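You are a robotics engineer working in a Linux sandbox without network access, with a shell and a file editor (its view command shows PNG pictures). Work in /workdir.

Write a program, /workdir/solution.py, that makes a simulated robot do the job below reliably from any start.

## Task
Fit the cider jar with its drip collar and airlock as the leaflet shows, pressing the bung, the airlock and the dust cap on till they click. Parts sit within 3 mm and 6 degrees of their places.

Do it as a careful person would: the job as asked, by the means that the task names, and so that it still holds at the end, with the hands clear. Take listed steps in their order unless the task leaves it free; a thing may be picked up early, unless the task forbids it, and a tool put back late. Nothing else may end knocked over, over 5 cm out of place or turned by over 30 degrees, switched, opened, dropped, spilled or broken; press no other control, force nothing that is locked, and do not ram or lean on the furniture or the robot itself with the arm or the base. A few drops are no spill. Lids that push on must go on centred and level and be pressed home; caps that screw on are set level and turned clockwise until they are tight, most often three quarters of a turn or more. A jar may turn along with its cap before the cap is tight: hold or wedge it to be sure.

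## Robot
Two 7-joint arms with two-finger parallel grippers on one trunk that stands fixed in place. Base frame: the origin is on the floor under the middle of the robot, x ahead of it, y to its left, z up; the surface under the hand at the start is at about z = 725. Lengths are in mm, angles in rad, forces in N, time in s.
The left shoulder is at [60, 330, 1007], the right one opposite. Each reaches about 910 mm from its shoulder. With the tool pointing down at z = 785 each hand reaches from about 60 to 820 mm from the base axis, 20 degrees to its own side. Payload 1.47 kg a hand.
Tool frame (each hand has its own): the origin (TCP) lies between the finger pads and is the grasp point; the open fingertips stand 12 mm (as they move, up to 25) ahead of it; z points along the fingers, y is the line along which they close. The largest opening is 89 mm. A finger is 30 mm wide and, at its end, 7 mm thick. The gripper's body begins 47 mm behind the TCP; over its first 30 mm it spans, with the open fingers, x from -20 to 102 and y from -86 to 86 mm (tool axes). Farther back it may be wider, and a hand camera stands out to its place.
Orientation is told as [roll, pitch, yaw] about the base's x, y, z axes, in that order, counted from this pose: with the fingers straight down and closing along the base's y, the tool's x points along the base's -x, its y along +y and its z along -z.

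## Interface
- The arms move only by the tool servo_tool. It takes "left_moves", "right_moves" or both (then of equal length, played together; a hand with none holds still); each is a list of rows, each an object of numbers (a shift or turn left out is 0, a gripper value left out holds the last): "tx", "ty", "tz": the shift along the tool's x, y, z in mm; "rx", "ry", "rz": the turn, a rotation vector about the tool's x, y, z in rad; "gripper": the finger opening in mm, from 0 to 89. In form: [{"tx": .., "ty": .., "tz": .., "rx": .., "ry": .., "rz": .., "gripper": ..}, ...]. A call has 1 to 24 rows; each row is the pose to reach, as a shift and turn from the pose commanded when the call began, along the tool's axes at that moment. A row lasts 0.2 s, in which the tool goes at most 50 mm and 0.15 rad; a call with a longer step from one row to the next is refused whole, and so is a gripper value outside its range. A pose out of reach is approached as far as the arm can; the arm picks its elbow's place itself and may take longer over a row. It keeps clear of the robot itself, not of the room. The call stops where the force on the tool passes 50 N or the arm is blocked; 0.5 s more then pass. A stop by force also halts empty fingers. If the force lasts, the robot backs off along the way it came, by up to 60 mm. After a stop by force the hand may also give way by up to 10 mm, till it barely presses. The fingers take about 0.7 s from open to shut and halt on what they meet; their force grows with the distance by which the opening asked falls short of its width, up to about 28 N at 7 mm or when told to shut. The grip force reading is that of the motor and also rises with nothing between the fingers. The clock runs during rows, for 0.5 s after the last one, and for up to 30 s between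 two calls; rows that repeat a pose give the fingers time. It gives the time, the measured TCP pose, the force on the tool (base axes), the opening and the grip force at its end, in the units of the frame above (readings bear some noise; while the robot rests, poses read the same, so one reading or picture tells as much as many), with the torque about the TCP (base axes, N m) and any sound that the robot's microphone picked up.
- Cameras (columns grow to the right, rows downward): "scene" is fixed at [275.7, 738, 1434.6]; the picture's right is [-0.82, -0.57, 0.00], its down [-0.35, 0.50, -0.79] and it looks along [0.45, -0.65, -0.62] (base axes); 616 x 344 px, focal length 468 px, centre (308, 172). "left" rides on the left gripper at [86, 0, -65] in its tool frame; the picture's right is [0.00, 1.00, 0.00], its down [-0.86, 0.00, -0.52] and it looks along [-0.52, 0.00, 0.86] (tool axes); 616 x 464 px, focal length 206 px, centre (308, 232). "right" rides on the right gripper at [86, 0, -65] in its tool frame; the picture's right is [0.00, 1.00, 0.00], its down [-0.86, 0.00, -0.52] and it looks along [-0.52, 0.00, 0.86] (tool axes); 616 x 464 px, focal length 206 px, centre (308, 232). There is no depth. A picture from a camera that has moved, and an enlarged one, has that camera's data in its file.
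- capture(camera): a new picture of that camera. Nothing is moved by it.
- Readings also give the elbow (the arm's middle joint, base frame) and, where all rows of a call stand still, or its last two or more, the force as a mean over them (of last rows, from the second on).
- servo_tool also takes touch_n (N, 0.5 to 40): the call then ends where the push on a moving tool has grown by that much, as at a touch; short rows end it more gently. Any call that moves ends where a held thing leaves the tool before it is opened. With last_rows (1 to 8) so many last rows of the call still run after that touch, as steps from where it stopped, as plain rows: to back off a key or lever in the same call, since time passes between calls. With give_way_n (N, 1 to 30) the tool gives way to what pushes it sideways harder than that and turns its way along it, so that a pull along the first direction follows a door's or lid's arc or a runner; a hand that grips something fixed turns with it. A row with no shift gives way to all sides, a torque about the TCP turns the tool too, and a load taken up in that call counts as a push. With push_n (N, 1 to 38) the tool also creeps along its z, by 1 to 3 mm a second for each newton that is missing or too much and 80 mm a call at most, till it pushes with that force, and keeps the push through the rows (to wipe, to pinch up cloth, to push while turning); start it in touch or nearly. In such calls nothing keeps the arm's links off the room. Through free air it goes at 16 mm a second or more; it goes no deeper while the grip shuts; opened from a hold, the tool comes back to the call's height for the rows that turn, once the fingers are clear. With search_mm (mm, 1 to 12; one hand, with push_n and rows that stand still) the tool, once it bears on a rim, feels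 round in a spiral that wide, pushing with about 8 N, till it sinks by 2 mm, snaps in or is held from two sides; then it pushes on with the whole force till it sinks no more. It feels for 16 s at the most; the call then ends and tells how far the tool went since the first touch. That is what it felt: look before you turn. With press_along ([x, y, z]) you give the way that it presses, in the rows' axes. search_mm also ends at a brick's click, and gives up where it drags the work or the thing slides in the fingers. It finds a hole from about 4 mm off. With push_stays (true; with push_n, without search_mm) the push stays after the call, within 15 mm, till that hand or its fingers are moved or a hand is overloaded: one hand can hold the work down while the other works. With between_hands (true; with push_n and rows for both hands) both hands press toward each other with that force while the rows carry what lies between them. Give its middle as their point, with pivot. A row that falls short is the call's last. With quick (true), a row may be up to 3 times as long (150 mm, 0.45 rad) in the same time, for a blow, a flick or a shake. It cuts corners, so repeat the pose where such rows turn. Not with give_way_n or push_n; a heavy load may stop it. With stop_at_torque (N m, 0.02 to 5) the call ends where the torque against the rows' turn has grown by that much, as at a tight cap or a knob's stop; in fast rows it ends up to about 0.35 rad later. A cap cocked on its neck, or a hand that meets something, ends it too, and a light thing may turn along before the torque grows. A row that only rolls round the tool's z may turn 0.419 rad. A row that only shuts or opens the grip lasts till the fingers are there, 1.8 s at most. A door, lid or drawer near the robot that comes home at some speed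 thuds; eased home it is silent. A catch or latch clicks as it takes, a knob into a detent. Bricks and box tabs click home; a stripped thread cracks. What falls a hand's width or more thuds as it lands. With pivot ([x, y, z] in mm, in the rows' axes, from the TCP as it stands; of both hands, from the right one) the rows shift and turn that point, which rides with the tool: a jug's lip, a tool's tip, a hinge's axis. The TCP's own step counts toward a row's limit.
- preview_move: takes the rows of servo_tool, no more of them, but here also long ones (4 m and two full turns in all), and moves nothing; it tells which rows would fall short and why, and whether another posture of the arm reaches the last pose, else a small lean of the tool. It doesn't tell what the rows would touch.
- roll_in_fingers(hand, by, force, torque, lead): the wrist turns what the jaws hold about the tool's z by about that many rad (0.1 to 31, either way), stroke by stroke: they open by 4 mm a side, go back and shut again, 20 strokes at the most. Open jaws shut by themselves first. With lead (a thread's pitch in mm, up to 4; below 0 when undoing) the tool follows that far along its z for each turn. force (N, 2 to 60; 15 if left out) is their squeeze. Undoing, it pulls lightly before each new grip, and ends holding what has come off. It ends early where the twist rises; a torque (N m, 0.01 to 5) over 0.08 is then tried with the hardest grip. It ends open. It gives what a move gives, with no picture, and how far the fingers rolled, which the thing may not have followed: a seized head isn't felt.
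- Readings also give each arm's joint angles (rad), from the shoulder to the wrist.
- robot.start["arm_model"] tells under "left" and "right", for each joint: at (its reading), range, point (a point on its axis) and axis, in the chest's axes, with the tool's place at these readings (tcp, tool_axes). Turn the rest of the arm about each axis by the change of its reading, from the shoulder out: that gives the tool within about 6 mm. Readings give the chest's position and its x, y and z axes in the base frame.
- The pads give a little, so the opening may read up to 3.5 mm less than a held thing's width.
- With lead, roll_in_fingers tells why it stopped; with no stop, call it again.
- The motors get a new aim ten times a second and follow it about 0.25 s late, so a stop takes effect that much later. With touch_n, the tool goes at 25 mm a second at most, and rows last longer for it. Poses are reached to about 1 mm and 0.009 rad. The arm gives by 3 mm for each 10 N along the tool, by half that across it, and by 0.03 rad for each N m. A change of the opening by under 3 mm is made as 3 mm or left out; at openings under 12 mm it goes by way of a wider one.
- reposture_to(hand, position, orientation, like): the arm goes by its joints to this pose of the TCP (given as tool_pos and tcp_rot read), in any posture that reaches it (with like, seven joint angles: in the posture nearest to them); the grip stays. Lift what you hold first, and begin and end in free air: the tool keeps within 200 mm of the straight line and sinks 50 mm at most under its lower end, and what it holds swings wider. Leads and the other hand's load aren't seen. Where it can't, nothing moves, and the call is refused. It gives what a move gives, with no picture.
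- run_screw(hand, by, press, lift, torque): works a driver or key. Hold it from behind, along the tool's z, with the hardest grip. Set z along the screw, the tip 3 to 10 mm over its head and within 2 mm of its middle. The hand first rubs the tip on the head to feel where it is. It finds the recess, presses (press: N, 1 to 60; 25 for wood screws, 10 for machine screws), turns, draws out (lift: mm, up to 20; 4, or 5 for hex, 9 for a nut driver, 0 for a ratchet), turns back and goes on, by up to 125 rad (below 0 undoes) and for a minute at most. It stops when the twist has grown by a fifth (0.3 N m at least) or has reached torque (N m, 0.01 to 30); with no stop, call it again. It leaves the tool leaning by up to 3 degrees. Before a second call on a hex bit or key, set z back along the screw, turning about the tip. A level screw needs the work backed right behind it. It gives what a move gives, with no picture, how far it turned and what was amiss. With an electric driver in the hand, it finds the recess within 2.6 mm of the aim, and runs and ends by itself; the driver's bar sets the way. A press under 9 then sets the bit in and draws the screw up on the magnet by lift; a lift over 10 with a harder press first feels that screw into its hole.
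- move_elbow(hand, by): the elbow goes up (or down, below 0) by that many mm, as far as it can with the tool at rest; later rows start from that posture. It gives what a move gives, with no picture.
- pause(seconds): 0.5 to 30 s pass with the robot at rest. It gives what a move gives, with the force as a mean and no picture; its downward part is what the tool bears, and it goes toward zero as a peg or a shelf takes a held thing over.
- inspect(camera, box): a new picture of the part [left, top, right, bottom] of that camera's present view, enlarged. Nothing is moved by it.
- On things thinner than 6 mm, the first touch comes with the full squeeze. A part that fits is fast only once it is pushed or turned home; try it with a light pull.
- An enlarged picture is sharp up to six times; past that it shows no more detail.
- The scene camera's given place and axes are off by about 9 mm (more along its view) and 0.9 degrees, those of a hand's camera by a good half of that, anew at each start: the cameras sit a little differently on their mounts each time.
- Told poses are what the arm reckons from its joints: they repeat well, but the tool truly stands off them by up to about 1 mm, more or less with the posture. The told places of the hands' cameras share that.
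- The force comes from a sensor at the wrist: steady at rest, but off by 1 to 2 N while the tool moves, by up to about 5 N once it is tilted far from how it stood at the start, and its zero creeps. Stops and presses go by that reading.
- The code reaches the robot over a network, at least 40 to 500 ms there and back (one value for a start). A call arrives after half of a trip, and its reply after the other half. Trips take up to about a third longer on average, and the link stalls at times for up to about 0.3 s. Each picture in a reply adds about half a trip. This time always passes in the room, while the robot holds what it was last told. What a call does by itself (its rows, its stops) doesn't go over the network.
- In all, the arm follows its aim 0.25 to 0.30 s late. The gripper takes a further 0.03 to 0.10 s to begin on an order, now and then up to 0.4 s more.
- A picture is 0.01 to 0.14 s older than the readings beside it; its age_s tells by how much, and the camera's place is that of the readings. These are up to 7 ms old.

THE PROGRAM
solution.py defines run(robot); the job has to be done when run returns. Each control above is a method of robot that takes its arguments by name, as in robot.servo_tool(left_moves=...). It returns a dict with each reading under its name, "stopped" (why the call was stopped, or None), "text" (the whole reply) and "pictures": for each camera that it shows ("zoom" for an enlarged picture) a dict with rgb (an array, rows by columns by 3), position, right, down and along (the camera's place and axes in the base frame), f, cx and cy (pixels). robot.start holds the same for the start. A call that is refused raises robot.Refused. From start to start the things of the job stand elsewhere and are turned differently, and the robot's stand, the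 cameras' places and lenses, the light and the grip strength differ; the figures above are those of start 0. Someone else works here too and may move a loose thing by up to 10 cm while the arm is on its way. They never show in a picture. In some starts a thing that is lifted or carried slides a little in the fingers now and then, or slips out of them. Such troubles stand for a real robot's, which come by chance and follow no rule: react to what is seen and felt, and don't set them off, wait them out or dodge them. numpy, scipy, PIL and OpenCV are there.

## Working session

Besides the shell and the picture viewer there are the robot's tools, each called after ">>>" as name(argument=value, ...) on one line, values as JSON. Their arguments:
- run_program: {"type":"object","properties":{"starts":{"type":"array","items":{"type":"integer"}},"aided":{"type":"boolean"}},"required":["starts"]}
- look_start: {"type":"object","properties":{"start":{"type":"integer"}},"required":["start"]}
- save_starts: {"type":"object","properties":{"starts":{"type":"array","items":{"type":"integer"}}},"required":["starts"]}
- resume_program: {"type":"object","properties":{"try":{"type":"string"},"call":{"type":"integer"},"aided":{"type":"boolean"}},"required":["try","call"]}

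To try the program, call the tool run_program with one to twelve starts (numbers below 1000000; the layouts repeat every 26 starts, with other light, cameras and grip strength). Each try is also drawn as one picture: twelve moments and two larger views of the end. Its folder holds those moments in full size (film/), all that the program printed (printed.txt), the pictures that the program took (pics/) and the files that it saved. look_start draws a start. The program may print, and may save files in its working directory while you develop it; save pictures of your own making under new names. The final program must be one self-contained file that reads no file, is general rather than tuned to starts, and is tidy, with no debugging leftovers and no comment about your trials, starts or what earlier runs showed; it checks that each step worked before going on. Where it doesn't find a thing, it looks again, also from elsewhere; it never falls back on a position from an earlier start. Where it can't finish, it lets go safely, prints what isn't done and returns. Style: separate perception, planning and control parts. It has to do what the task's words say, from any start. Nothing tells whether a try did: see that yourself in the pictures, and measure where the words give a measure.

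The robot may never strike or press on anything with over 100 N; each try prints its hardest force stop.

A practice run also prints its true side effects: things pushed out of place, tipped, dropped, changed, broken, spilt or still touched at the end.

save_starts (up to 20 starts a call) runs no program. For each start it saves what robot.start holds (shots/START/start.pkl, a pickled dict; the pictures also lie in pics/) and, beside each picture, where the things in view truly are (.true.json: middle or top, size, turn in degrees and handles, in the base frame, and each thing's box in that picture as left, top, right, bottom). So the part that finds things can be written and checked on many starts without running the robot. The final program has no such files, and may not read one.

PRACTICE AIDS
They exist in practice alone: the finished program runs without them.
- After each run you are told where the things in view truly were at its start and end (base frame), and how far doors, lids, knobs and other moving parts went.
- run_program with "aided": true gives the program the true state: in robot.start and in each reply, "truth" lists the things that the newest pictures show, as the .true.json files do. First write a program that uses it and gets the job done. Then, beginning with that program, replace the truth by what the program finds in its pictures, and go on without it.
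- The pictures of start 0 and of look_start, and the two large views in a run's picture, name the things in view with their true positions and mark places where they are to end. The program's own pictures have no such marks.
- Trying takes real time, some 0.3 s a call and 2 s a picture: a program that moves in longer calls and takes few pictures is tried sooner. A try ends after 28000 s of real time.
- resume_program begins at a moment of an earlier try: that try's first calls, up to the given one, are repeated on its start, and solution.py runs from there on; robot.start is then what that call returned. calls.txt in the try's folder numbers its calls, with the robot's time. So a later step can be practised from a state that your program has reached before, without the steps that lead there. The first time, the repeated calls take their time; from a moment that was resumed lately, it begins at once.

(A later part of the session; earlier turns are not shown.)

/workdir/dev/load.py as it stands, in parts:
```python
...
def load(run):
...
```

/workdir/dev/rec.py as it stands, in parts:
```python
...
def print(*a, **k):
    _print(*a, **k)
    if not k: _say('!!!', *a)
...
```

>>> run_program(starts=[64,65,66,67,68,69,70,71,72,73,74,75], aided=true)

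```text
start 64: the program ran to its end; ended at 407 s after 281 calls; force stops 0; side effects: none; picture: runs/037_start64/film.png
truly, at the start (base frame, mm): cider jar middle [534.0, 156.0, 807.0], turned -23.0 degrees; drip collar middle [611.0, 311.0, 733.0], turned -3.0 degrees; float middle [770.0, 258.0, 745.0], turned 16.0 degrees; bung middle [649.0, 535.0, 742.0], turned -131.0 degrees; airlock middle [793.0, 159.0, 743.0], turned -109.0 degrees; dust cap middle [622.0, -148.0, 732.0], turned 89.0 degrees
truly, at the end (base frame, mm): cider jar middle [534.0, 156.0, 807.0], turned -23.0 degrees; drip collar middle [534.0, 155.0, 871.0], turned -25.0 degrees; float middle [533.0, 156.0, 932.0], turned 4.0 degrees; bung middle [534.0, 156.0, 892.0], turned -176.0 degrees; airlock middle [534.0, 156.0, 922.0], turned -91.0 degrees; dust cap middle [534.0, 156.0, 960.0], turned 123.0 degrees
airlock: the jar is not where it was
All parts are fitted.

start 65: the program ran to its end; ended at 370 s after 242 calls; force stops 0; side effects: none; picture: runs/037_start65/film.png
truly, at the start (base frame, mm): cider jar middle [529.0, 353.0, 807.0], turned 45.0 degrees; drip collar middle [705.0, 282.0, 733.0], turned -113.0 degrees; float middle [761.0, 30.0, 745.0], turned -105.0 degrees; bung middle [620.0, 167.0, 742.0], turned -69.0 degrees; airlock middle [679.0, 130.0, 743.0], turned -90.0 degrees; dust cap middle [524.0, -317.0, 732.0], turned -77.0 degrees
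truly, at the end (base frame, mm): cider jar middle [529.0, 353.0, 807.0], turned 45.0 degrees; drip collar middle [530.0, 353.0, 871.0], turned -101.0 degrees; float middle [530.0, 353.0, 932.0], turned -81.0 degrees; bung middle [529.0, 353.0, 892.0], turned -46.0 degrees; airlock middle [529.0, 353.0, 922.0], turned 168.0 degrees; dust cap middle [529.0, 353.0, 960.0], turned -21.0 degrees
All parts are fitted.

start 66: the program ran to its end; ended at 516 s after 337 calls; force stops 0; side effects: none; picture: runs/037_start66/film.png
truly, at the start (base frame, mm): cider jar middle [476.0, 131.0, 807.0], turned 151.0 degrees; drip collar middle [481.0, 299.0, 733.0], turned 105.0 degrees; float middle [676.0, 48.0, 745.0], turned -24.0 degrees; bung middle [504.0, 443.0, 742.0], turned 8.0 degrees; airlock middle [553.0, -151.0, 743.0], turned -110.0 degrees; dust cap middle [515.0, -43.0, 732.0], turned 53.0 degrees; airlock holder middle [690.0, -40.0, 739.0], turned -90.0 degrees
truly, at the end (base frame, mm): cider jar middle [476.0, 131.0, 807.0], turned 151.0 degrees; drip collar middle [476.0, 131.0, 871.0], turned 60.0 degrees; bung middle [476.0, 131.0, 892.0], turned -68.0 degrees; airlock middle [476.0, 131.0, 922.0], turned -110.0 degrees; dust cap middle [476.0, 131.0, 960.0], turned 65.0 degrees
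dust cap: stopped (right hand): the arm was blocked (forearm on something outside); the commanded pose is now the measured one
dust cap: stopped (right hand): the arm was blocked (forearm on something outside); the commanded pose is now the measured one
All parts are fitted.

start 67: the program ran to its end; ended at 614 s after 373 calls; force stops 0; side effects: none; picture: runs/037_start67/film.png
truly, at the start (base frame, mm): cider jar middle [729.0, 155.0, 807.0], turned -16.0 degrees; drip collar middle [573.0, 175.0, 733.0], turned -95.0 degrees; float middle [544.0, 106.0, 745.0], turned 118.0 degrees; bung middle [832.0, -74.0, 742.0], turned 59.0 degrees; airlock middle [585.0, -115.0, 743.0], turned 83.0 degrees; dust cap middle [606.0, -242.0, 732.0], turned -76.0 degrees
truly, at the end (base frame, mm): cider jar middle [729.0, 155.0, 807.0], turned -16.0 degrees; drip collar middle [729.0, 154.0, 871.0], turned -50.0 degrees; float middle [544.0, 106.0, 745.0], turned 118.0 degrees; bung middle [729.0, 155.0, 893.0], turned 38.0 degrees; airlock middle [585.0, -115.0, 743.0], turned 83.0 degrees; dust cap middle [606.0, -242.0, 732.0], turned -76.0 degrees
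bung: no arm gets at the top of the jar
bung: no arm gets at the top of the jar
bung: no arm gets at the top of the jar
bung: no arm gets at the top of the jar
bung: no arm gets at the top of the jar
bung: no arm gets at the top of the jar
bung: no arm gets at the top of the jar
bung: no arm gets at the top of the jar
Not fitted: bung, airlock, float, dust cap.

start 68: the program ran to its end; ended at 356 s after 254 calls; force stops 0; side effects: none; picture: runs/037_start68/film.png
truly, at the start (base frame, mm): cider jar middle [720.0, 137.0, 807.0], turned 165.0 degrees; drip collar middle [613.0, 407.0, 733.0], turned 127.0 degrees; float middle [640.0, -14.0, 745.0], turned 21.0 degrees; bung middle [860.0, -50.0, 742.0], turned 145.0 degrees; airlock middle [649.0, -139.0, 743.0], turned -140.0 degrees; dust cap middle [604.0, -244.0, 732.0], turned -41.0 degrees
truly, at the end (base frame, mm): cider jar middle [720.0, 137.0, 807.0], turned 165.0 degrees; drip collar middle [720.0, 137.0, 871.0], turned 93.0 degrees; float middle [720.0, 137.0, 931.0], turned 33.0 degrees; bung middle [720.0, 137.0, 891.0], turned 156.0 degrees; airlock middle [720.0, 137.0, 920.0], turned -145.0 degrees; dust cap middle [720.0, 137.0, 959.0], turned -18.0 degrees
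All parts are fitted.

start 69: the program ran to its end; ended at 431 s after 294 calls; force stops 0; side effects: none; picture: runs/037_start69/film.png
truly, at the start (base frame, mm): cider jar middle [528.0, -9.0, 807.0], turned -152.0 degrees; drip collar middle [712.0, 320.0, 733.0], turned -63.0 degrees; float middle [838.0, 41.0, 745.0], turned 142.0 degrees; bung middle [633.0, 268.0, 742.0], turned 69.0 degrees; airlock middle [713.0, 57.0, 743.0], turned -68.0 degrees; dust cap middle [630.0, -219.0, 732.0], turned 101.0 degrees
truly, at the end (base frame, mm): cider jar middle [528.0, -9.0, 807.0], turned -152.0 degrees; drip collar middle [529.0, -10.0, 871.0], turned -85.0 degrees; float middle [528.0, -9.0, 932.0], turned 133.0 degrees; bung middle [528.0, -9.0, 892.0], turned 36.0 degrees; airlock middle [528.0, -9.0, 922.0], turned 147.0 degrees; dust cap middle [528.0, -9.0, 960.0], turned 170.0 degrees
dust cap: it left the fingers
All parts are fitted.

start 70: the program ran to its end; ended at 431 s after 279 calls; force stops 0; side effects: none; picture: runs/037_start70/film.png
truly, at the start (base frame, mm): cider jar middle [608.0, 20.0, 807.0], turned -172.0 degrees; drip collar middle [538.0, 212.0, 733.0], turned -180.0 degrees; float middle [793.0, -9.0, 745.0], turned -90.0 degrees; bung middle [609.0, 280.0, 742.0], turned -152.0 degrees; airlock middle [495.0, -191.0, 743.0], turned -179.0 degrees; dust cap middle [623.0, -367.0, 732.0], turned 162.0 degrees
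truly, at the end (base frame, mm): cider jar middle [608.0, 20.0, 807.0], turned -172.0 degrees; drip collar middle [608.0, 20.0, 871.0], turned 169.0 degrees; float middle [609.0, 20.0, 932.0], turned -152.0 degrees; bung middle [608.0, 20.0, 892.0], turned -163.0 degrees; airlock middle [608.0, 20.0, 922.0], turned -158.0 degrees; dust cap middle [608.0, 20.0, 960.0], turned -165.0 degrees
float: it is not where it was
All parts are fitted.

start 71: the program ran to its end; ended at 457 s after 295 calls; force stops 0; side effects: none; picture: runs/037_start71/film.png
truly, at the start (base frame, mm): cider jar middle [601.0, 282.0, 807.0], turned -44.0 degrees; drip collar middle [675.0, 51.0, 733.0], turned -148.0 degrees; float middle [716.0, -386.0, 745.0], turned -113.0 degrees; bung middle [508.0, 97.0, 742.0], turned 135.0 degrees; airlock middle [514.0, -196.0, 743.0], turned 143.0 degrees; dust cap middle [619.0, -140.0, 732.0], turned -149.0 degrees; airlock holder middle [690.0, -240.0, 739.0], turned -90.0 degrees
truly, at the end (base frame, mm): cider jar middle [601.0, 282.0, 807.0], turned -44.0 degrees; drip collar middle [601.0, 282.0, 871.0], turned -138.0 degrees; float middle [599.0, 284.0, 932.0], turned -70.0 degrees; bung middle [601.0, 282.0, 892.0], turned 143.0 degrees; airlock middle [601.0, 282.0, 922.0], turned -137.0 degrees; dust cap middle [601.0, 282.0, 960.0], turned -137.0 degrees
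All parts are fitted.

start 72: the program ran to its end; ended at 428 s after 289 calls; force stops 0; side effects: none; picture: runs/037_start72/film.png
truly, at the start (base frame, mm): cider jar middle [723.0, 385.0, 807.0], turned -161.0 degrees; drip collar middle [477.0, 387.0, 733.0], turned 151.0 degrees; float middle [589.0, -118.0, 745.0], turned 20.0 degrees; bung middle [599.0, 176.0, 742.0], turned -52.0 degrees; airlock middle [449.0, -104.0, 743.0], turned -26.0 degrees; dust cap middle [592.0, -237.0, 732.0], turned 66.0 degrees
truly, at the end (base frame, mm): cider jar middle [723.0, 385.0, 807.0], turned -161.0 degrees; drip collar middle [724.0, 385.0, 871.0], turned 151.0 degrees; float middle [724.0, 386.0, 932.0], turned 77.0 degrees; bung middle [723.0, 385.0, 892.0], turned -30.0 degrees; airlock middle [723.0, 385.0, 922.0], turned 179.0 degrees; dust cap middle [723.0, 385.0, 960.0], turned 108.0 degrees
All parts are fitted.

start 73: the program ran to its end; ended at 369 s after 263 calls; force stops 0; side effects: none; picture: runs/037_start73/film.png
truly, at the start (base frame, mm): cider jar middle [514.0, -17.0, 807.0], turned -158.0 degrees; drip collar middle [682.0, 333.0, 733.0], turned -103.0 degrees; float middle [737.0, -56.0, 745.0], turned 47.0 degrees; bung middle [543.0, 245.0, 742.0], turned 51.0 degrees; airlock middle [470.0, -344.0, 743.0], turned 32.0 degrees; dust cap middle [581.0, -170.0, 732.0], turned 76.0 degrees
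truly, at the end (base frame, mm): cider jar middle [514.0, -17.0, 807.0], turned -158.0 degrees; drip collar middle [515.0, -18.0, 871.0], turned 179.0 degrees; float middle [514.0, -16.0, 932.0], turned 59.0 degrees; bung middle [514.0, -17.0, 892.0], turned 18.0 degrees; airlock middle [514.0, -17.0, 922.0], turned -145.0 degrees; dust cap middle [514.0, -17.0, 960.0], turned 88.0 degrees
airlock: a move was refused: it found no way there; nothing moved
All parts are fitted.

start 74: the program ran to its end; ended at 364 s after 268 calls; force stops 0; side effects: none; picture: runs/037_start74/film.png
truly, at the start (base frame, mm): cider jar middle [522.0, 83.0, 807.0], turned -107.0 degrees; drip collar middle [634.0, 339.0, 733.0], turned -73.0 degrees; float middle [744.0, 15.0, 745.0], turned 145.0 degrees; bung middle [603.0, 248.0, 742.0], turned -81.0 degrees; airlock middle [588.0, -172.0, 743.0], turned 4.0 degrees; dust cap middle [607.0, -55.0, 732.0], turned -107.0 degrees; airlock holder middle [690.0, -90.0, 739.0], turned -90.0 degrees
truly, at the end (base frame, mm): cider jar middle [522.0, 83.0, 807.0], turned -107.0 degrees; drip collar middle [523.0, 83.0, 871.0], turned -107.0 degrees; float middle [523.0, 82.0, 932.0], turned 167.0 degrees; bung middle [522.0, 83.0, 892.0], turned -82.0 degrees; airlock middle [522.0, 83.0, 922.0], turned 144.0 degrees; dust cap middle [522.0, 83.0, 960.0], turned -53.0 degrees
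All parts are fitted.

start 75: the program ran to its end; ended at 674 s after 470 calls; force stops 0; side effects: none; picture: runs/037_start75/film.png
truly, at the start (base frame, mm): cider jar middle [579.0, 165.0, 807.0], turned 82.0 degrees; drip collar middle [694.0, 542.0, 733.0], turned 60.0 degrees; float middle [588.0, -137.0, 745.0], turned -123.0 degrees; bung middle [495.0, 362.0, 742.0], turned -14.0 degrees; airlock middle [615.0, 8.0, 743.0], turned 35.0 degrees; dust cap middle [790.0, -92.0, 732.0], turned 0.0 degrees; airlock holder middle [690.0, -40.0, 739.0], turned -90.0 degrees
truly, at the end (base frame, mm): cider jar middle [579.0, 165.0, 807.0], turned 82.0 degrees; drip collar middle [580.0, 165.0, 871.0], turned 15.0 degrees; float middle [580.0, 166.0, 932.0], turned -101.0 degrees; bung middle [579.0, 165.0, 892.0], turned -37.0 degrees; airlock middle [579.0, 165.0, 922.0], turned 159.0 degrees; dust cap middle [579.0, 165.0, 960.0], turned 34.0 degrees
airlock: it is not where it was
airlock: it is not where it was
airlock: it is not where it was
airlock: it is not where it was
airlock: it is not where it was
All parts are fitted.
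```

```bash
cd /workdir; for s in 64 66 73; do echo "=== $s"; grep -v nudge runs/037_start$s/trace.txt | grep -B9 -A3 '!!! [a-z]' | cut -c1-175; done
```

```text
=== 64
118 pick left  t=173 real 286
119     refit_resting airlock [794.01 159.95 743.68] [ 0.33  0.95 -0.  ] sup 0.77 n 283 ev 92  ERR [1.01 0.95 0.68] 0.2s
121     refit_resting airlock [793.81 159.86 743.62] [ 0.33  0.95 -0.  ] sup 0.82 n 264 ev 97  ERR [0.81 0.86 0.62] 0.2s
123       grip left 28.0 -> 37.1 23.2
125     fit_in_hand airlock [769.55 167.96 808.31] [ 0.31  0.95 -0.01] sup 0.81 n 220 ev 79 shift [-0.48  0.61  0.32] turn 0.7 ERR [0.55 0.96 0.31] 0.2s
125 deliver left t=183 real 303
133     fit_in_hand airlock [534.32 157.92 973.49] [0. 0. 1.] sup 0.81 n 217 ev 79 shift [-0.12 -0.09 -0.03] turn 0.1 ERR [0.32 0.92 0.49] 0.2s
133 insert left  t=195 real 330
134     fit_upright bung [534.15 157.01 892.19] [0. 0. 1.] sup 0.96 n 27 ev 14  ERR [0.15 1.01 0.19] 0.1s
134 !!! airlock: the jar is not where it was
134 back_off t=195 real 332
135 look_round t=198 real 335
163     recognise_jar cider jar [534.57 156.21 807.5 ] [0. 0. 1.] sup 0.57 n 434 ev 52  ERR [0.57 0.21 0.5 ] 2.0s
=== 66
207     fit_in_hand dust cap [474.11 131.17 978.14] [0. 0. 1.] sup 0.85 n 164 ev 66 shift [-0.13 -0.    0.12] turn 0.1 ERR [-1.89  0.17 -0.86] 0.2s
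209     fit_in_hand dust cap [474.35 131.09 973.44] [-0.01  0.    1.  ] sup 0.85 n 164 ev 65 shift [ 0.1   0.01 -0.08] turn 0.1 ERR [-1.65  0.09 -1.56] 0.3s
210 lower right  t=319 real 543
213       grip right 58.0 -> 58.1 0.0
214 find_on_jar dust cap right t=326 real 554
215     recognise_on_jar dust cap [474.03 131.28 957.13] [-0.    0.01  1.  ] sup 0.74 n 174 ev 51  ERR [-1.97  0.28 -0.87] 0.3s
215 reseat dust cap t=326 real 555
216       grip right 70.0 -> 70.0 0.2
219     <<  stopped (right hand): the arm was blocked (forearm on someth
219 !!! dust cap: stopped (right hand): the arm was blocked (forearm on something outside); the commanded pose is now the measured one
219 back_off t=335 real 567
219 look_round t=335 real 567
220     <<  stopped (right hand): the arm was blocked (forearm on someth
220 !!! dust cap: stopped (right hand): the arm was blocked (forearm on something outside); the commanded pose is now the measured one
220 back_off t=338 real 571
220 look_round t=338 real 571
229       grip left 70.0 -> 69.6 0.0
=== 73
115     recognise_part airlock [ 469.73 -345.04  741.68] [-0.85 -0.53  0.  ] sup 0.73 n 222 ev 62  ERR [-0.27 -1.04 -1.32] 2.3s
115 fetch airlock t=163 real 266
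116       grip right 51.0 -> 51.1 0.1
119 pick right  t=172 real 275
120     refit_resting airlock [ 470.09 -344.72  743.15] [-0.85 -0.53 -0.  ] sup 0.78 n 265 ev 88  ERR [ 0.09 -0.72  0.15] 0.3s
122     refit_resting airlock [ 469.64 -345.11  743.41] [-0.85 -0.53 -0.  ] sup 0.78 n 240 ev 79  ERR [-0.36 -1.11  0.41] 0.1s
124       grip right 28.0 -> 36.7 27.3
126     fit_in_hand airlock [ 470.15 -345.14  813.98] [-0.85 -0.53 -0.01] sup 0.73 n 238 ev 67 shift [ 0.05 -0.11 -0.39] turn 0.4 ERR [-0.85 -1.14 -0.02] 0.1s
126 deliver right t=182 real 292
126 !!! airlock: a move was refused: it found no way there; nothing moved
126 back_off t=182 real 294
127 look_round t=184 real 297
132       grip left 70.0 -> 69.7 0.0
```

```bash
cd /workdir; for s in 64 65 66 67 68 69 70 71 72 73 74 75; do echo "$s: $(grep -E 'snap|pop|[0-9] (press|reseat|lower) ' runs/037_start$s/trace.txt | sed -E 's/t=.*//; s/stopped.*//; s/ +/ /g' | tr '\n' ';')"; done; echo;  grep -v nudge runs/037_start75/trace.txt | grep -B6 -A1 '!!! [a-z]' | cut -c1-175 | head -60
```

```text
64:  68 lower left ; 94 lower left ;110 << snap ;173 lower left ;192 << snap ;220 lower left ;249 lower right ;254 press dust cap ;274 << snap ;
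65:  69 lower left ; 96 lower left ;112 << snap ;139 lower left ;149 << snap ;175 lower left ;205 lower left ;210 press dust cap ;235 << snap ;
66:  69 lower left ; 94 lower left ;106 << snap ;136 lower right ;149 << snap ;150 << pop ;151 << snap ;182 lower right ;210 lower right ;215 reseat dust cap ;270 reseat dust cap ;281 << pop ;284 reseat dust cap ;308 << snap ;311 press dust cap ;330 << snap ;
67:  68 lower left ; 98 lower right ;122 press bung ;159 press bung ;194 press bung ;229 press bung ;264 press bung ;299 press bung ;334 press bung ;369 press bung ;
68:  67 lower left ; 95 lower right ;117 << snap ;143 lower right ;162 << snap ;190 lower left ;218 lower right ;223 press dust cap ;247 << snap ;
69:  68 lower left ; 93 lower left ;111 press bung ;129 << snap ;156 lower left ;168 << snap ;194 lower left ;262 lower right ;267 press dust cap ;287 << snap ;
70:  64 lower left ; 90 lower left ;107 << snap ;136 lower right ;147 << snap ;218 lower right ;245 lower right ;250 press dust cap ;272 << snap ;
71:  69 lower left ;101 lower left ;116 << snap ;143 lower right ;167 << snap ;168 << pop ;170 reseat airlock ;199 << snap ;225 lower right ;256 lower left ;261 press dust cap ;288 << snap ;
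72:  68 lower left ; 95 lower left ;121 press bung ;142 << snap ;178 lower left ;193 << snap ;226 lower left ;259 lower left ;264 press dust cap ;282 << snap ;
73:  67 lower left ; 93 lower left ;108 << snap ;164 lower right ;176 << snap ;202 lower right ;228 lower right ;233 press dust cap ;255 << snap ;
74:  66 lower left ; 93 lower left ;113 press bung ;136 << snap ;167 lower left ;177 << snap ;207 lower right ;236 lower right ;241 press dust cap ;261 << snap ;
75:  68 lower left ; 94 lower left ;108 << snap ;360 lower left ;382 << snap ;413 lower right ;438 lower right ;443 press dust cap ;463 << snap ;

116     recognise_part airlock [616.05   8.24 739.24] [-0.82 -0.57  0.  ] sup 0.70 n 291 ev 72  ERR [ 1.05  0.24 -3.76] 2.5s
116 fetch airlock t=160 real 269
119       grip left 51.0 -> 51.7 0.0
122 pick left  t=172 real 282
123     refit_resting airlock [618.18   8.23 741.17] [-0.82 -0.57  0.  ] sup 0.54 n 264 ev 23  ERR [ 3.18  0.23 -1.83] 0.3s
125     refit_resting airlock [618.94   7.82 741.39] [-0.83 -0.56  0.  ] sup 0.51 n 242 ev 14  ERR [ 3.94 -0.18 -1.61] 0.2s
125 !!! airlock: it is not where it was
125 back_off t=176 real 289
--
160     recognise_part airlock [616.13   8.28 739.01] [-0.82 -0.57  0.  ] sup 0.69 n 291 ev 70  ERR [ 1.13  0.28 -3.99] 2.3s
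160 fetch airlock t=226 real 368
163       grip left 51.0 -> 50.4 0.1
166 pick left  t=239 real 383
167     refit_resting airlock [617.94   8.39 741.44] [-0.82 -0.57 -0.  ] sup 0.54 n 263 ev 24  ERR [ 2.94  0.39 -1.56] 0.2s
169     refit_resting airlock [622.63  10.36 741.61] [-0.82 -0.57 -0.  ] sup 0.46 n 242 ev 3  ERR [ 7.63  2.36 -1.39] 0.2s
169 !!! airlock: it is not where it was
169 back_off t=243 real 390
--
204     recognise_part airlock [615.73   8.25 739.56] [-0.82 -0.57  0.  ] sup 0.72 n 291 ev 78  ERR [ 0.73  0.25 -3.44] 2.0s
204 fetch airlock t=293 real 471
207       grip left 51.0 -> 50.4 0.0
210 pick left  t=305 real 482
211     refit_resting airlock [618.14   8.34 741.43] [-0.82 -0.57 -0.  ] sup 0.55 n 264 ev 26  ERR [ 3.14  0.34 -1.57] 0.3s
213     refit_resting airlock [619.04   7.81 741.41] [-0.83 -0.56 -0.  ] sup 0.49 n 242 ev 10  ERR [ 4.04 -0.19 -1.59] 0.2s
213 !!! airlock: it is not where it was
213 back_off t=309 real 488
--
248     recognise_part airlock [615.77   8.   739.55] [-0.82 -0.57  0.  ] sup 0.71 n 291 ev 75  ERR [ 0.77  0.   -3.45] 2.0s
248 fetch airlock t=356 real 562
251       grip left 51.0 -> 50.4 0.0
254 pick left  t=368 real 576
255     refit_resting airlock [619.3    9.08 740.47] [-0.82 -0.57 -0.  ] sup 0.53 n 264 ev 21  ERR [ 4.3   1.08 -2.53] 0.2s
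257     refit_resting airlock [620.34   8.34 740.69] [-0.83 -0.56 -0.  ] sup 0.44 n 243 ev -2  ERR [ 5.34  0.34 -2.31] 0.3s
257 !!! airlock: it is not where it was
257 back_off t=373 real 584
--
292     recognise_part airlock [616.23   8.14 739.19] [-0.82 -0.57  0.  ] sup 0.70 n 291 ev 73  ERR [ 1.23  0.14 -3.81] 2.1s
292 fetch airlock t=421 real 654
295       grip left 51.0 -> 50.4 0.1
298 pick left  t=432 real 666
299     refit_resting airlock [618.03   8.53 741.27] [-0.82 -0.57  0.  ] sup 0.54 n 263 ev 24  ERR [ 3.03  0.53 -1.73] 0.2s
301     refit_resting airlock [619.8    8.48 741.64] [-0.83 -0.56  0.  ] sup 0.49 n 242 ev 11  ERR [ 4.8   0.48 -1.36] 0.2s
301 !!! airlock: it is not where it was
301 back_off t=437 real 673
```

```bash
cd /workdir; cat > dev/m.py <<'E'
import sys,cv2,numpy as np
ims=[cv2.resize(cv2.imread(f),(616,464)) for f in sys.argv[1:]]
n=2 if len(ims)<=4 else 3
while len(ims)%n: ims.append(ims[0]*0)
cv2.imwrite('/workdir/dev/a.png',np.vstack([np.hstack(ims[i:i+n]) for i in range(0,len(ims),n)]))
E
d=runs/037_start75; python3 dev/m.py $d/o116_recognise_part.jpg $d/o123_refit_resting.jpg $d/o125_refit_resting.jpg runs/037_start64/o134_fit_upright.jpg; grep -v nudge $d/trace.txt | sed -n '/^33[0-9]/,/^36[0-9]/p' | cut -c1-170
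```

```text
332     recognise_jar cider jar [578.96 164.68 807.5 ] [0. 0. 1.] sup 0.66 n 433 ev 92  ERR [-0.04 -0.32  0.5 ] 1.7s
332 find_on_table airlock t=477 real 734
336     recognise_part airlock [615.87   8.27 739.44] [-0.82 -0.57  0.  ] sup 0.71 n 291 ev 77  ERR [ 0.87  0.27 -3.56] 2.1s
336 fetch airlock t=485 real 745
339       grip left 51.0 -> 50.4 0.1
342 pick left  t=498 real 758
343     refit_resting airlock [616.17   8.24 743.16] [-0.82 -0.57 -0.  ] sup 0.66 n 266 ev 57  ERR [1.17 0.24 0.16] 0.2s
345     refit_resting airlock [614.64   6.4  744.96] [-0.82 -0.57 -0.  ] sup 0.80 n 242 ev 84  ERR [-0.36 -1.6   1.96] 0.2s
347       grip left 28.0 -> 36.9 23.1
349     fit_in_hand airlock [615.37   6.61 816.  ] [-0.82 -0.57 -0.  ] sup 0.77 n 240 ev 77 shift [ 0.18 -0.4  -0.28] turn 0.2 ERR [ 0.37 -0.39  2.  ] 0.2s
349 deliver left t=508 real 770
354     fit_in_hand airlock [578.99 165.07 974.16] [ 0. -0.  1.] sup 0.85 n 240 ev 95 shift [-0.17  0.13  0.08] turn 0.2 ERR [-1.01 -2.93  1.16] 0.2s
354 insert left  t=514 real 780
355     fit_upright bung [578.32 162.28 892.6 ] [0. 0. 1.] sup 0.88 n 230 ev 98  ERR [-0.68 -2.72  0.6 ] 0.3s
357     fit_in_hand airlock [578.07 161.91 963.36] [ 0. -0.  1.] sup 0.84 n 231 ev 91 shift [-0.01  0.   -0.02] turn 0.0 ERR [-0.93 -3.09  1.36] 0.2s
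357     fit_upright bung [578.67 161.95 892.51] [0. 0. 1.] sup 0.85 n 218 ev 88  ERR [-0.33 -3.05  0.51] 0.2s
359     fit_in_hand airlock [578.68 162.28 958.27] [-0.  0.  1.] sup 0.84 n 233 ev 91 shift [-0.01  0.01  0.03] turn 0.0 ERR [-1.32 -2.72  1.27] 0.2s
359     fit_upright bung [578.39 162.13 892.08] [0. 0. 1.] sup 0.88 n 218 ev 93  ERR [-0.61 -2.87  0.08] 0.2s
360 lower left  t=521 real 792
```

View /workdir/dev/a.png

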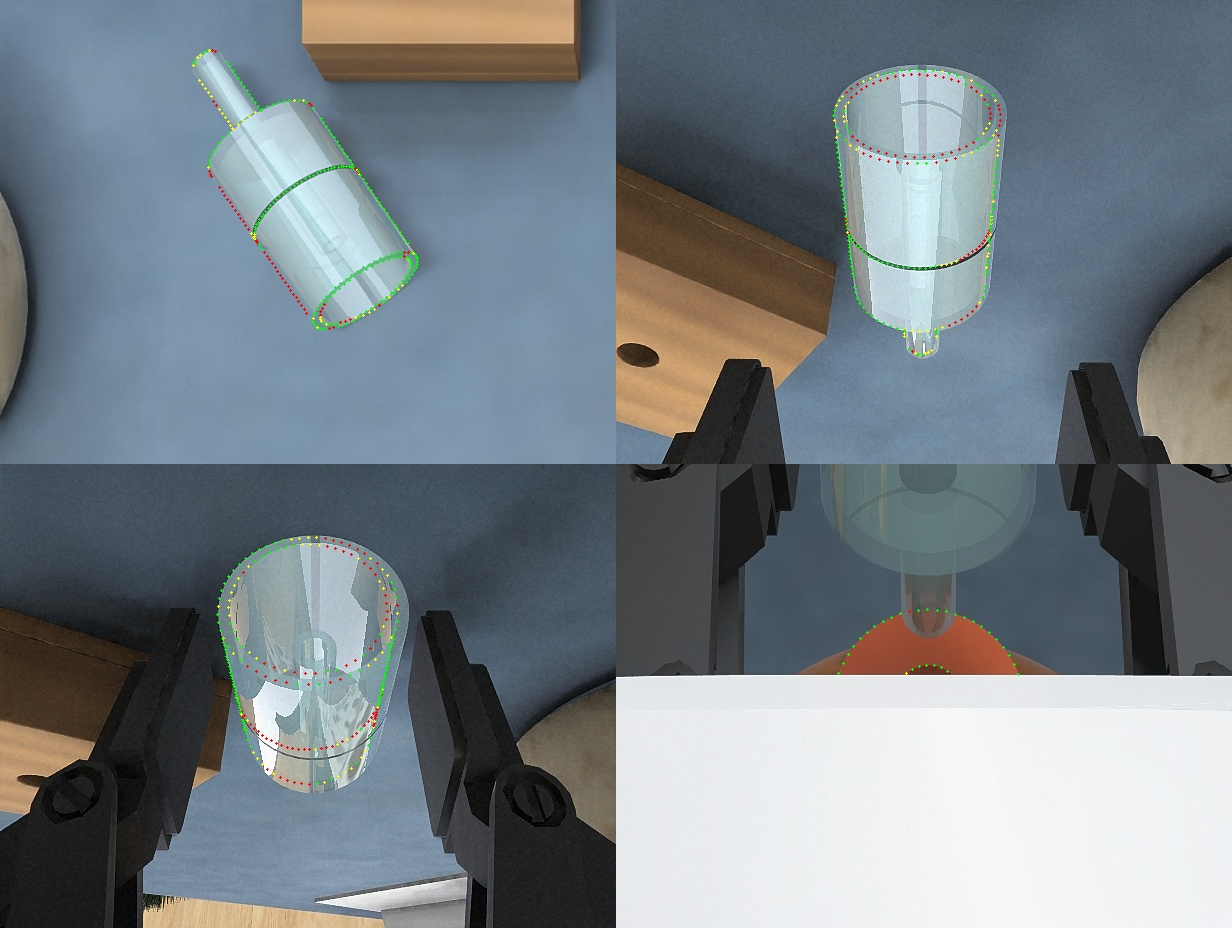

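```bash
cd /workdir; grep -v nudge runs/037_start64/trace.txt | sed -n '/^163/,/^195/p' | cut -c1-170; python3 - <<'E'
import pickle,numpy as np
np.set_printoptions(precision=2,suppress=True,linewidth=170)
for d,a,b,side in(('64',125,134,'left'),('64',163,168,'left'),('66',213,232,'right'),('66',269,276,'right'),('73',124,128,'right'),('73',152,160,'right')):
    L=pickle.load(open(f'runs/037_start{d}/calls.pkl','rb'));print(d)
    for i in range(a,b+1):
        n,k,r=L[i]
        if n in('inspect','capture'):continue
        print(i,n[:5],k.get('hand'),np.array(k.get('like',[])),r.get(side+'_tool_pos'),r.get(side+'_tcp_rot'),r.get(side+'_joint angles'),r.get(side+'_contact_force'),r['stopped'])
E
```

```text
163     recognise_jar cider jar [534.57 156.21 807.5 ] [0. 0. 1.] sup 0.57 n 434 ev 52  ERR [0.57 0.21 0.5 ] 2.0s
163 deliver left t=235 real 426
167     fit_in_hand airlock [524.07 134.   974.23] [ 0.01 -0.    1.  ] sup 0.83 n 220 ev 83 shift [-0.52 -0.23  0.08] turn 0.4 ERR [1.07 1.   0.23] 0.2s
167 insert left  t=243 real 441
168     fit_upright bung [534.6  156.74 892.53] [0. 0. 1.] sup 0.91 n 109 ev 50  ERR [0.6  0.74 0.53] 0.2s
170     fit_in_hand airlock [534.93 156.99 963.18] [-0.   -0.01  1.  ] sup 0.82 n 220 ev 82 shift [-0.18 -0.03  0.29] turn 0.3 ERR [0.93 1.99 0.18] 0.2s
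170     fit_upright bung [534.32 156.65 892.91] [0. 0. 1.] sup 0.93 n 54 ev 26  ERR [0.32 0.65 0.91] 0.1s
172     fit_in_hand airlock [535.12 156.76 958.07] [-0. -0.  1.] sup 0.83 n 220 ev 84 shift [ 0.07 -0.01 -0.05] turn 0.1 ERR [1.12 1.76 0.07] 0.1s
172     fit_upright bung [534.42 156.49 893.09] [0. 0. 1.] sup 0.88 n 63 ev 27  ERR [0.42 0.49 1.09] 0.1s
173 lower left  t=250 real 454
175     <<  stopped in row 5 (left hand): the force on the tool changed 
180     <<  stopped in row 12 (left hand): the force on the tool changed
192     << snap 
193       grip left 51.0 -> 50.7 0.1
194 find_on_jar airlock left t=280 real 510
195     recognise_on_jar airlock [534.6  156.87 921.94] [-0.  0.  1.] sup 0.87 n 204 ev 85  ERR [ 0.6   0.87 -0.06] 0.3s
64
126 repos left [ 0.28  0.72 -0.07  1.46 -0.33  0.58  1.77] [770.1, 196.1, 866.2] [0.401, 0.239, -1.796] [0.286, 0.716, -0.077, 1.464, -0.321, 0.581, 1.772] [0.0, -0.4, -0.1] None
127 repos left [ 0.18  0.66 -0.05  1.46  0.07  0.9   1.06] [709.4, 231.0, 856.4] [0.114, 0.026, -2.192] [0.185, 0.661, -0.056, 1.461, 0.08, 0.908, 1.045] [-0.2, -0.4, 0.0] None
128 repos left [ 0.08  0.6  -0.03  1.47  0.46  1.23  0.34] [648.5, 205.7, 886.3] [0.316, -0.298, -2.716] [0.086, 0.599, -0.035, 1.47, 0.466, 1.225, 0.335] [-0.9, -0.5, -0.4] None
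129 repos left [-0.02  0.54 -0.    1.47  0.85  1.55 -0.38] [607.8, 158.2, 974.3] [0.913, -0.136, 2.937] [-0.016, 0.539, -0.009, 1.471, 0.855, 1.548, -0.375] [-0.3, -0.9, -0.6] None
130 repos left [-0.12  0.48  0.02  1.48  1.25  1.87 -1.1 ] [580.2, 138.6, 1111.0] [1.373, 0.618, 2.726] [-0.115, 0.482, 0.01, 1.477, 1.253, 1.873, -1.096] [-0.1, -2.1, -0.4] None
131 repos left [-0.22  0.42  0.04  1.48  1.64  2.19 -1.81] [541.7, 175.2, 1262.0] [-3.094, 1.313, -1.915] [-0.255, 0.417, 0.084, 1.485, 1.627, 2.175, -1.812] [0.0, -2.8, -1.0] None
132 repos left [-0.17  0.78 -0.02  1.58  1.34  2.17 -2.37] [541.8, 175.0, 1001.5] [-3.088, 1.312, -1.911] [-0.216, 0.777, 0.045, 1.585, 1.311, 2.138, -2.365] [0.2, -2.3, -0.3] None
64
164 repos left [ 0.32 -0.29 -0.04  2.27 -0.43  1.24  0.76] [444.2, 307.2, 999.6] [-0.36, 0.171, -2.863] [0.333, -0.283, -0.049, 2.269, -0.429, 1.244, 0.756] [-0.6, -0.6, -0.4] None
165 repos left [ 0.67  0.23 -0.07  1.96 -0.87  1.66  1.55] [491.1, 267.5, 984.5] [-0.939, 0.676, -2.787] [0.653, 0.229, -0.051, 1.96, -0.869, 1.663, 1.56] [-0.1, -1.0, -0.5] None
166 repos left [ 1.01  0.75 -0.09  1.64 -1.31  2.09  2.35] [516.4, 115.2, 1002.6] [-3.094, 1.311, 1.224] [1.014, 0.742, -0.094, 1.646, -1.306, 2.087, 2.353] [0.5, -2.4, -0.1] None
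66
213 servo None [] [477.6, 133.4, 982.9] [-0.005, 0.267, -2.358] [0.885, 0.316, -0.052, 1.672, 0.01, 0.887, 0.049] [0.2, -0.4, 0.0] None
214 servo None [] [477.7, 133.1, 1038.2] [-0.005, 0.267, -2.358] [0.88, 0.291, -0.045, 1.548, 0.005, 1.035, 0.051] [0.2, -0.4, -0.1] None
216 servo None [] [477.7, 133.0, 1038.2] [-0.005, 0.267, -2.358] [0.88, 0.291, -0.047, 1.548, 0.005, 1.035, 0.051] [0.3, -0.5, -0.2] None
217 repos right [ 0.74  0.35  0.02  1.78 -0.22  0.3   0.11] [572.0, 148.4, 1013.2] [0.143, 0.714, -2.262] [0.737, 0.349, 0.016, 1.778, -0.215, 0.298, 0.105] [-0.2, -0.6, -0.5] None
218 repos right [ 0.59  0.4   0.08  2.01 -0.44 -0.44  0.16] [561.3, 156.2, 1017.3] [0.258, 1.126, -1.981] [0.581, 0.403, 0.094, 2.007, -0.426, -0.428, 0.15] [0.1, -0.8, 0.5] None
219 repos right [ 0.45  0.46  0.14  2.24 -0.66 -1.17  0.22] [469.6, 97.2, 1115.3] [-2.042, 1.48, 2.265] [2.501, -1.168, -1.466, 2.431, -0.042, -0.661, -1.04] [0.2, -0.6, 0.2] stopped (right hand): the arm was blocked (forearm on something outside); the commanded pose is now the measured one
220 repos right [ 1.87 -1.12 -1.1   2.43 -0.03 -0.12 -0.79] [500.2, 24.5, 1198.0] [-2.104, 1.444, 2.211] [2.185, -1.131, -1.248, 2.405, 0.003, -0.368, -0.929] [0.3, -1.0, 0.3] stopped (right hand): the arm was blocked (forearm on something outside); the commanded pose is now the measured one
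221 repos right [ 2.15 -0.82 -1.15  1.94  0.12 -0.02 -0.74] [561.0, 10.3, 1351.3] [-1.888, 1.449, 2.37] [2.149, -0.81, -1.154, 1.936, 0.133, -0.014, -0.742] [0.1, -0.9, 0.1] None
222 repos right [ 2.12 -0.5  -1.06  1.47  0.23  0.33 -0.54] [501.0, 25.2, 1527.6] [-2.112, 1.441, 2.204] [2.136, -0.518, -1.066, 1.473, 0.197, 0.33, -0.522] [0.2, -0.8, 0.6] None
223 repos right [ 1.4  -0.47 -0.71  1.37  0.16  0.95 -0.37] [477.3, -121.8, 1512.1] [-0.231, 1.248, -2.397] [1.368, -0.459, -0.7, 1.375, 0.188, 0.948, -0.396] [0.0, -0.5, 0.4] None
224 repos right [ 0.68 -0.44 -0.36  1.27  0.08  1.56 -0.21] [413.2, -247.5, 1441.6] [-0.099, 0.754, -2.644] [0.656, -0.436, -0.351, 1.281, 0.099, 1.553, -0.218] [0.2, -0.1, 0.1] None
225 repos right [-0.04 -0.4  -0.01  1.17  0.01  2.17 -0.04] [300.4, -340.7, 1370.1] [0.0, 0.2, 3.138] [-0.028, -0.401, -0.014, 1.173, 0.003, 2.169, -0.035] [-0.1, -0.4, 0.2] None
226 repos right [-0.04 -0.69 -0.01  1.79  0.    1.84 -0.04] [309.4, -340.9, 1262.5] [0.0, 0.199, 3.14] [-0.028, -0.686, -0.01, 1.792, 0.0, 1.836, -0.035] [0.2, -0.3, 0.2] None
227 repos right [-0.04 -0.97 -0.01  2.41  0.    1.5  -0.04] [300.0, -339.6, 1109.7] [0.0, 0.197, 3.14] [-0.03, -0.972, -0.01, 2.412, -0.002, 1.503, -0.033] [0.2, -0.5, 0.0] None
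228 repos left [-0.03 -0.8  -0.    2.58  0.02  0.82 -0.04] [300.0, -339.6, 1110.1] [0.0, 0.199, 3.14] [-0.03, -0.972, -0.01, 2.41, -0.002, 1.504, -0.033] [0.2, -0.3, 0.0] None
229 servo None [] [300.0, -339.6, 1110.1] [0.0, 0.199, 3.14] [-0.03, -0.972, -0.01, 2.412, -0.002, 1.504, -0.033] [0.2, -0.5, 0.0] None
231 repos left [-0.06 -0.19  0.05  2.01 -0.03  0.75 -0.  ] [300.1, -339.8, 1110.1] [0.0, 0.199, 3.14] [-0.03, -0.972, -0.01, 2.412, -0.002, 1.503, -0.033] [0.3, -0.4, 0.0] None
232 repos left [-0.09  0.42  0.12  1.44 -0.08  0.69  0.04] [300.1, -339.7, 1110.1] [0.0, 0.199, 3.14] [-0.03, -0.972, -0.01, 2.412, -0.002, 1.503, -0.033] [0.1, -0.4, 0.2] None
66
269 repos right [ 0.87  0.43 -0.04  1.27  0.02  1.45  0.04] [457.9, 114.6, 1037.7] [0.003, -0.001, -2.356] [0.848, 0.438, -0.009, 1.257, 0.0, 1.449, 0.056] [-0.1, 0.0, -0.6] None
271 servo None [] [458.5, 113.3, 1038.3] [0.002, 0.002, -2.36] [0.846, 0.431, -0.009, 1.265, 0.002, 1.443, 0.056] [0.0, -0.1, -0.1] None
272 repos right [ 0.75  0.44  0.03  1.5  -0.17  0.79  0.1 ] [566.1, 135.7, 1000.4] [0.114, 0.405, -2.354] [0.745, 0.445, 0.031, 1.499, -0.168, 0.798, 0.099] [0.1, -0.3, -0.1] None
273 repos right [ 0.64  0.45  0.07  1.75 -0.33  0.14  0.14] [604.9, 151.8, 994.0] [0.204, 0.794, -2.191] [0.649, 0.449, 0.061, 1.745, -0.332, 0.14, 0.138] [-0.1, -0.5, 0.0] None
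274 repos right [ 0.54  0.46  0.11  1.99 -0.5  -0.51  0.18] [565.0, 156.1, 1009.9] [0.281, 1.168, -1.923] [0.546, 0.454, 0.103, 1.99, -0.501, -0.513, 0.178] [-0.1, -0.9, 0.5] None
275 repos right [ 0.44  0.46  0.15  2.23 -0.67 -1.17  0.22] [471.8, 119.0, 1047.4] [-0.234, 1.571, -2.194] [1.033, 0.529, -0.548, 2.187, -0.628, -1.321, 0.501] [-0.1, -0.7, 0.2] None
276 repos right [ 0.45  0.57  0.14  2.22 -0.64 -1.24  0.15] [470.6, 120.2, 1007.0] [-0.284, 1.566, -2.248] [0.468, 0.564, 0.126, 2.225, -0.642, -1.236, 0.157] [0.2, -0.7, -0.2] None
73
124 servo None [] [453.0, -356.0, 757.2] [0.002, -0.253, 0.562] [-0.176, 0.161, 0.152, 2.642, 0.74, 0.175, 1.831] [0.0, 0.7, 0.1] None
125 servo None [] [453.0, -355.9, 827.6] [0.002, -0.255, 0.56] [-0.164, -0.093, 0.075, 2.665, 0.426, 0.396, 2.112] [-0.1, 0.6, -0.4] None
127 servo None [] [453.0, -355.9, 867.1] [0.0, -0.255, 0.562] [-0.115, -0.208, 0.003, 2.641, 0.318, 0.531, 2.208] [0.1, 0.3, 0.0] None
128 repos right [-0.09 -0.46 -0.    2.56  0.21  0.85  1.46] [433.1, -334.8, 959.9] [-0.194, -0.162, 1.487] [-0.099, -0.464, 0.009, 2.566, 0.22, 0.855, 1.45] [-0.1, 0.4, -0.5] None
73
152 repos right [ 0.53 -0.5   0.12  2.36 -0.34  0.87  0.82] [430.2, -110.3, 1079.6] [0.0, 0.541, -3.14] [0.51, -0.501, 0.136, 2.361, -0.33, 0.86, 0.805] [0.2, 0.7, -0.7] None
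155 repos right [ 0.51 -0.27  0.12  2.46 -0.21  0.23  0.53] [472.7, -21.3, 1031.5] [-0.19, 0.705, -2.908] [0.501, -0.274, 0.138, 2.461, -0.202, 0.236, 0.524] [0.4, 0.6, -0.5] None
156 repos right [ 0.51 -0.05  0.11  2.56 -0.08 -0.39  0.25] [499.3, 6.3, 1005.6] [-0.295, 0.995, -2.822] [0.361, -0.044, 0.253, 2.559, -0.129, -0.4, 0.288] [0.5, 0.8, -0.4] None
157 repos right [ 0.52  0.18  0.1   2.66  0.04 -1.02 -0.03] [504.1, -25.4, 994.3] [0.005, 1.32, -2.546] [0.515, 0.182, 0.105, 2.658, 0.035, -1.018, -0.031] [1.3, 0.6, -0.9] None
160 servo None [] [503.6, -25.2, 983.4] [0.004, 1.319, -2.557] [0.524, 0.223, 0.108, 2.655, 0.059, -1.056, -0.042] [1.1, 1.1, -1.0] None
```

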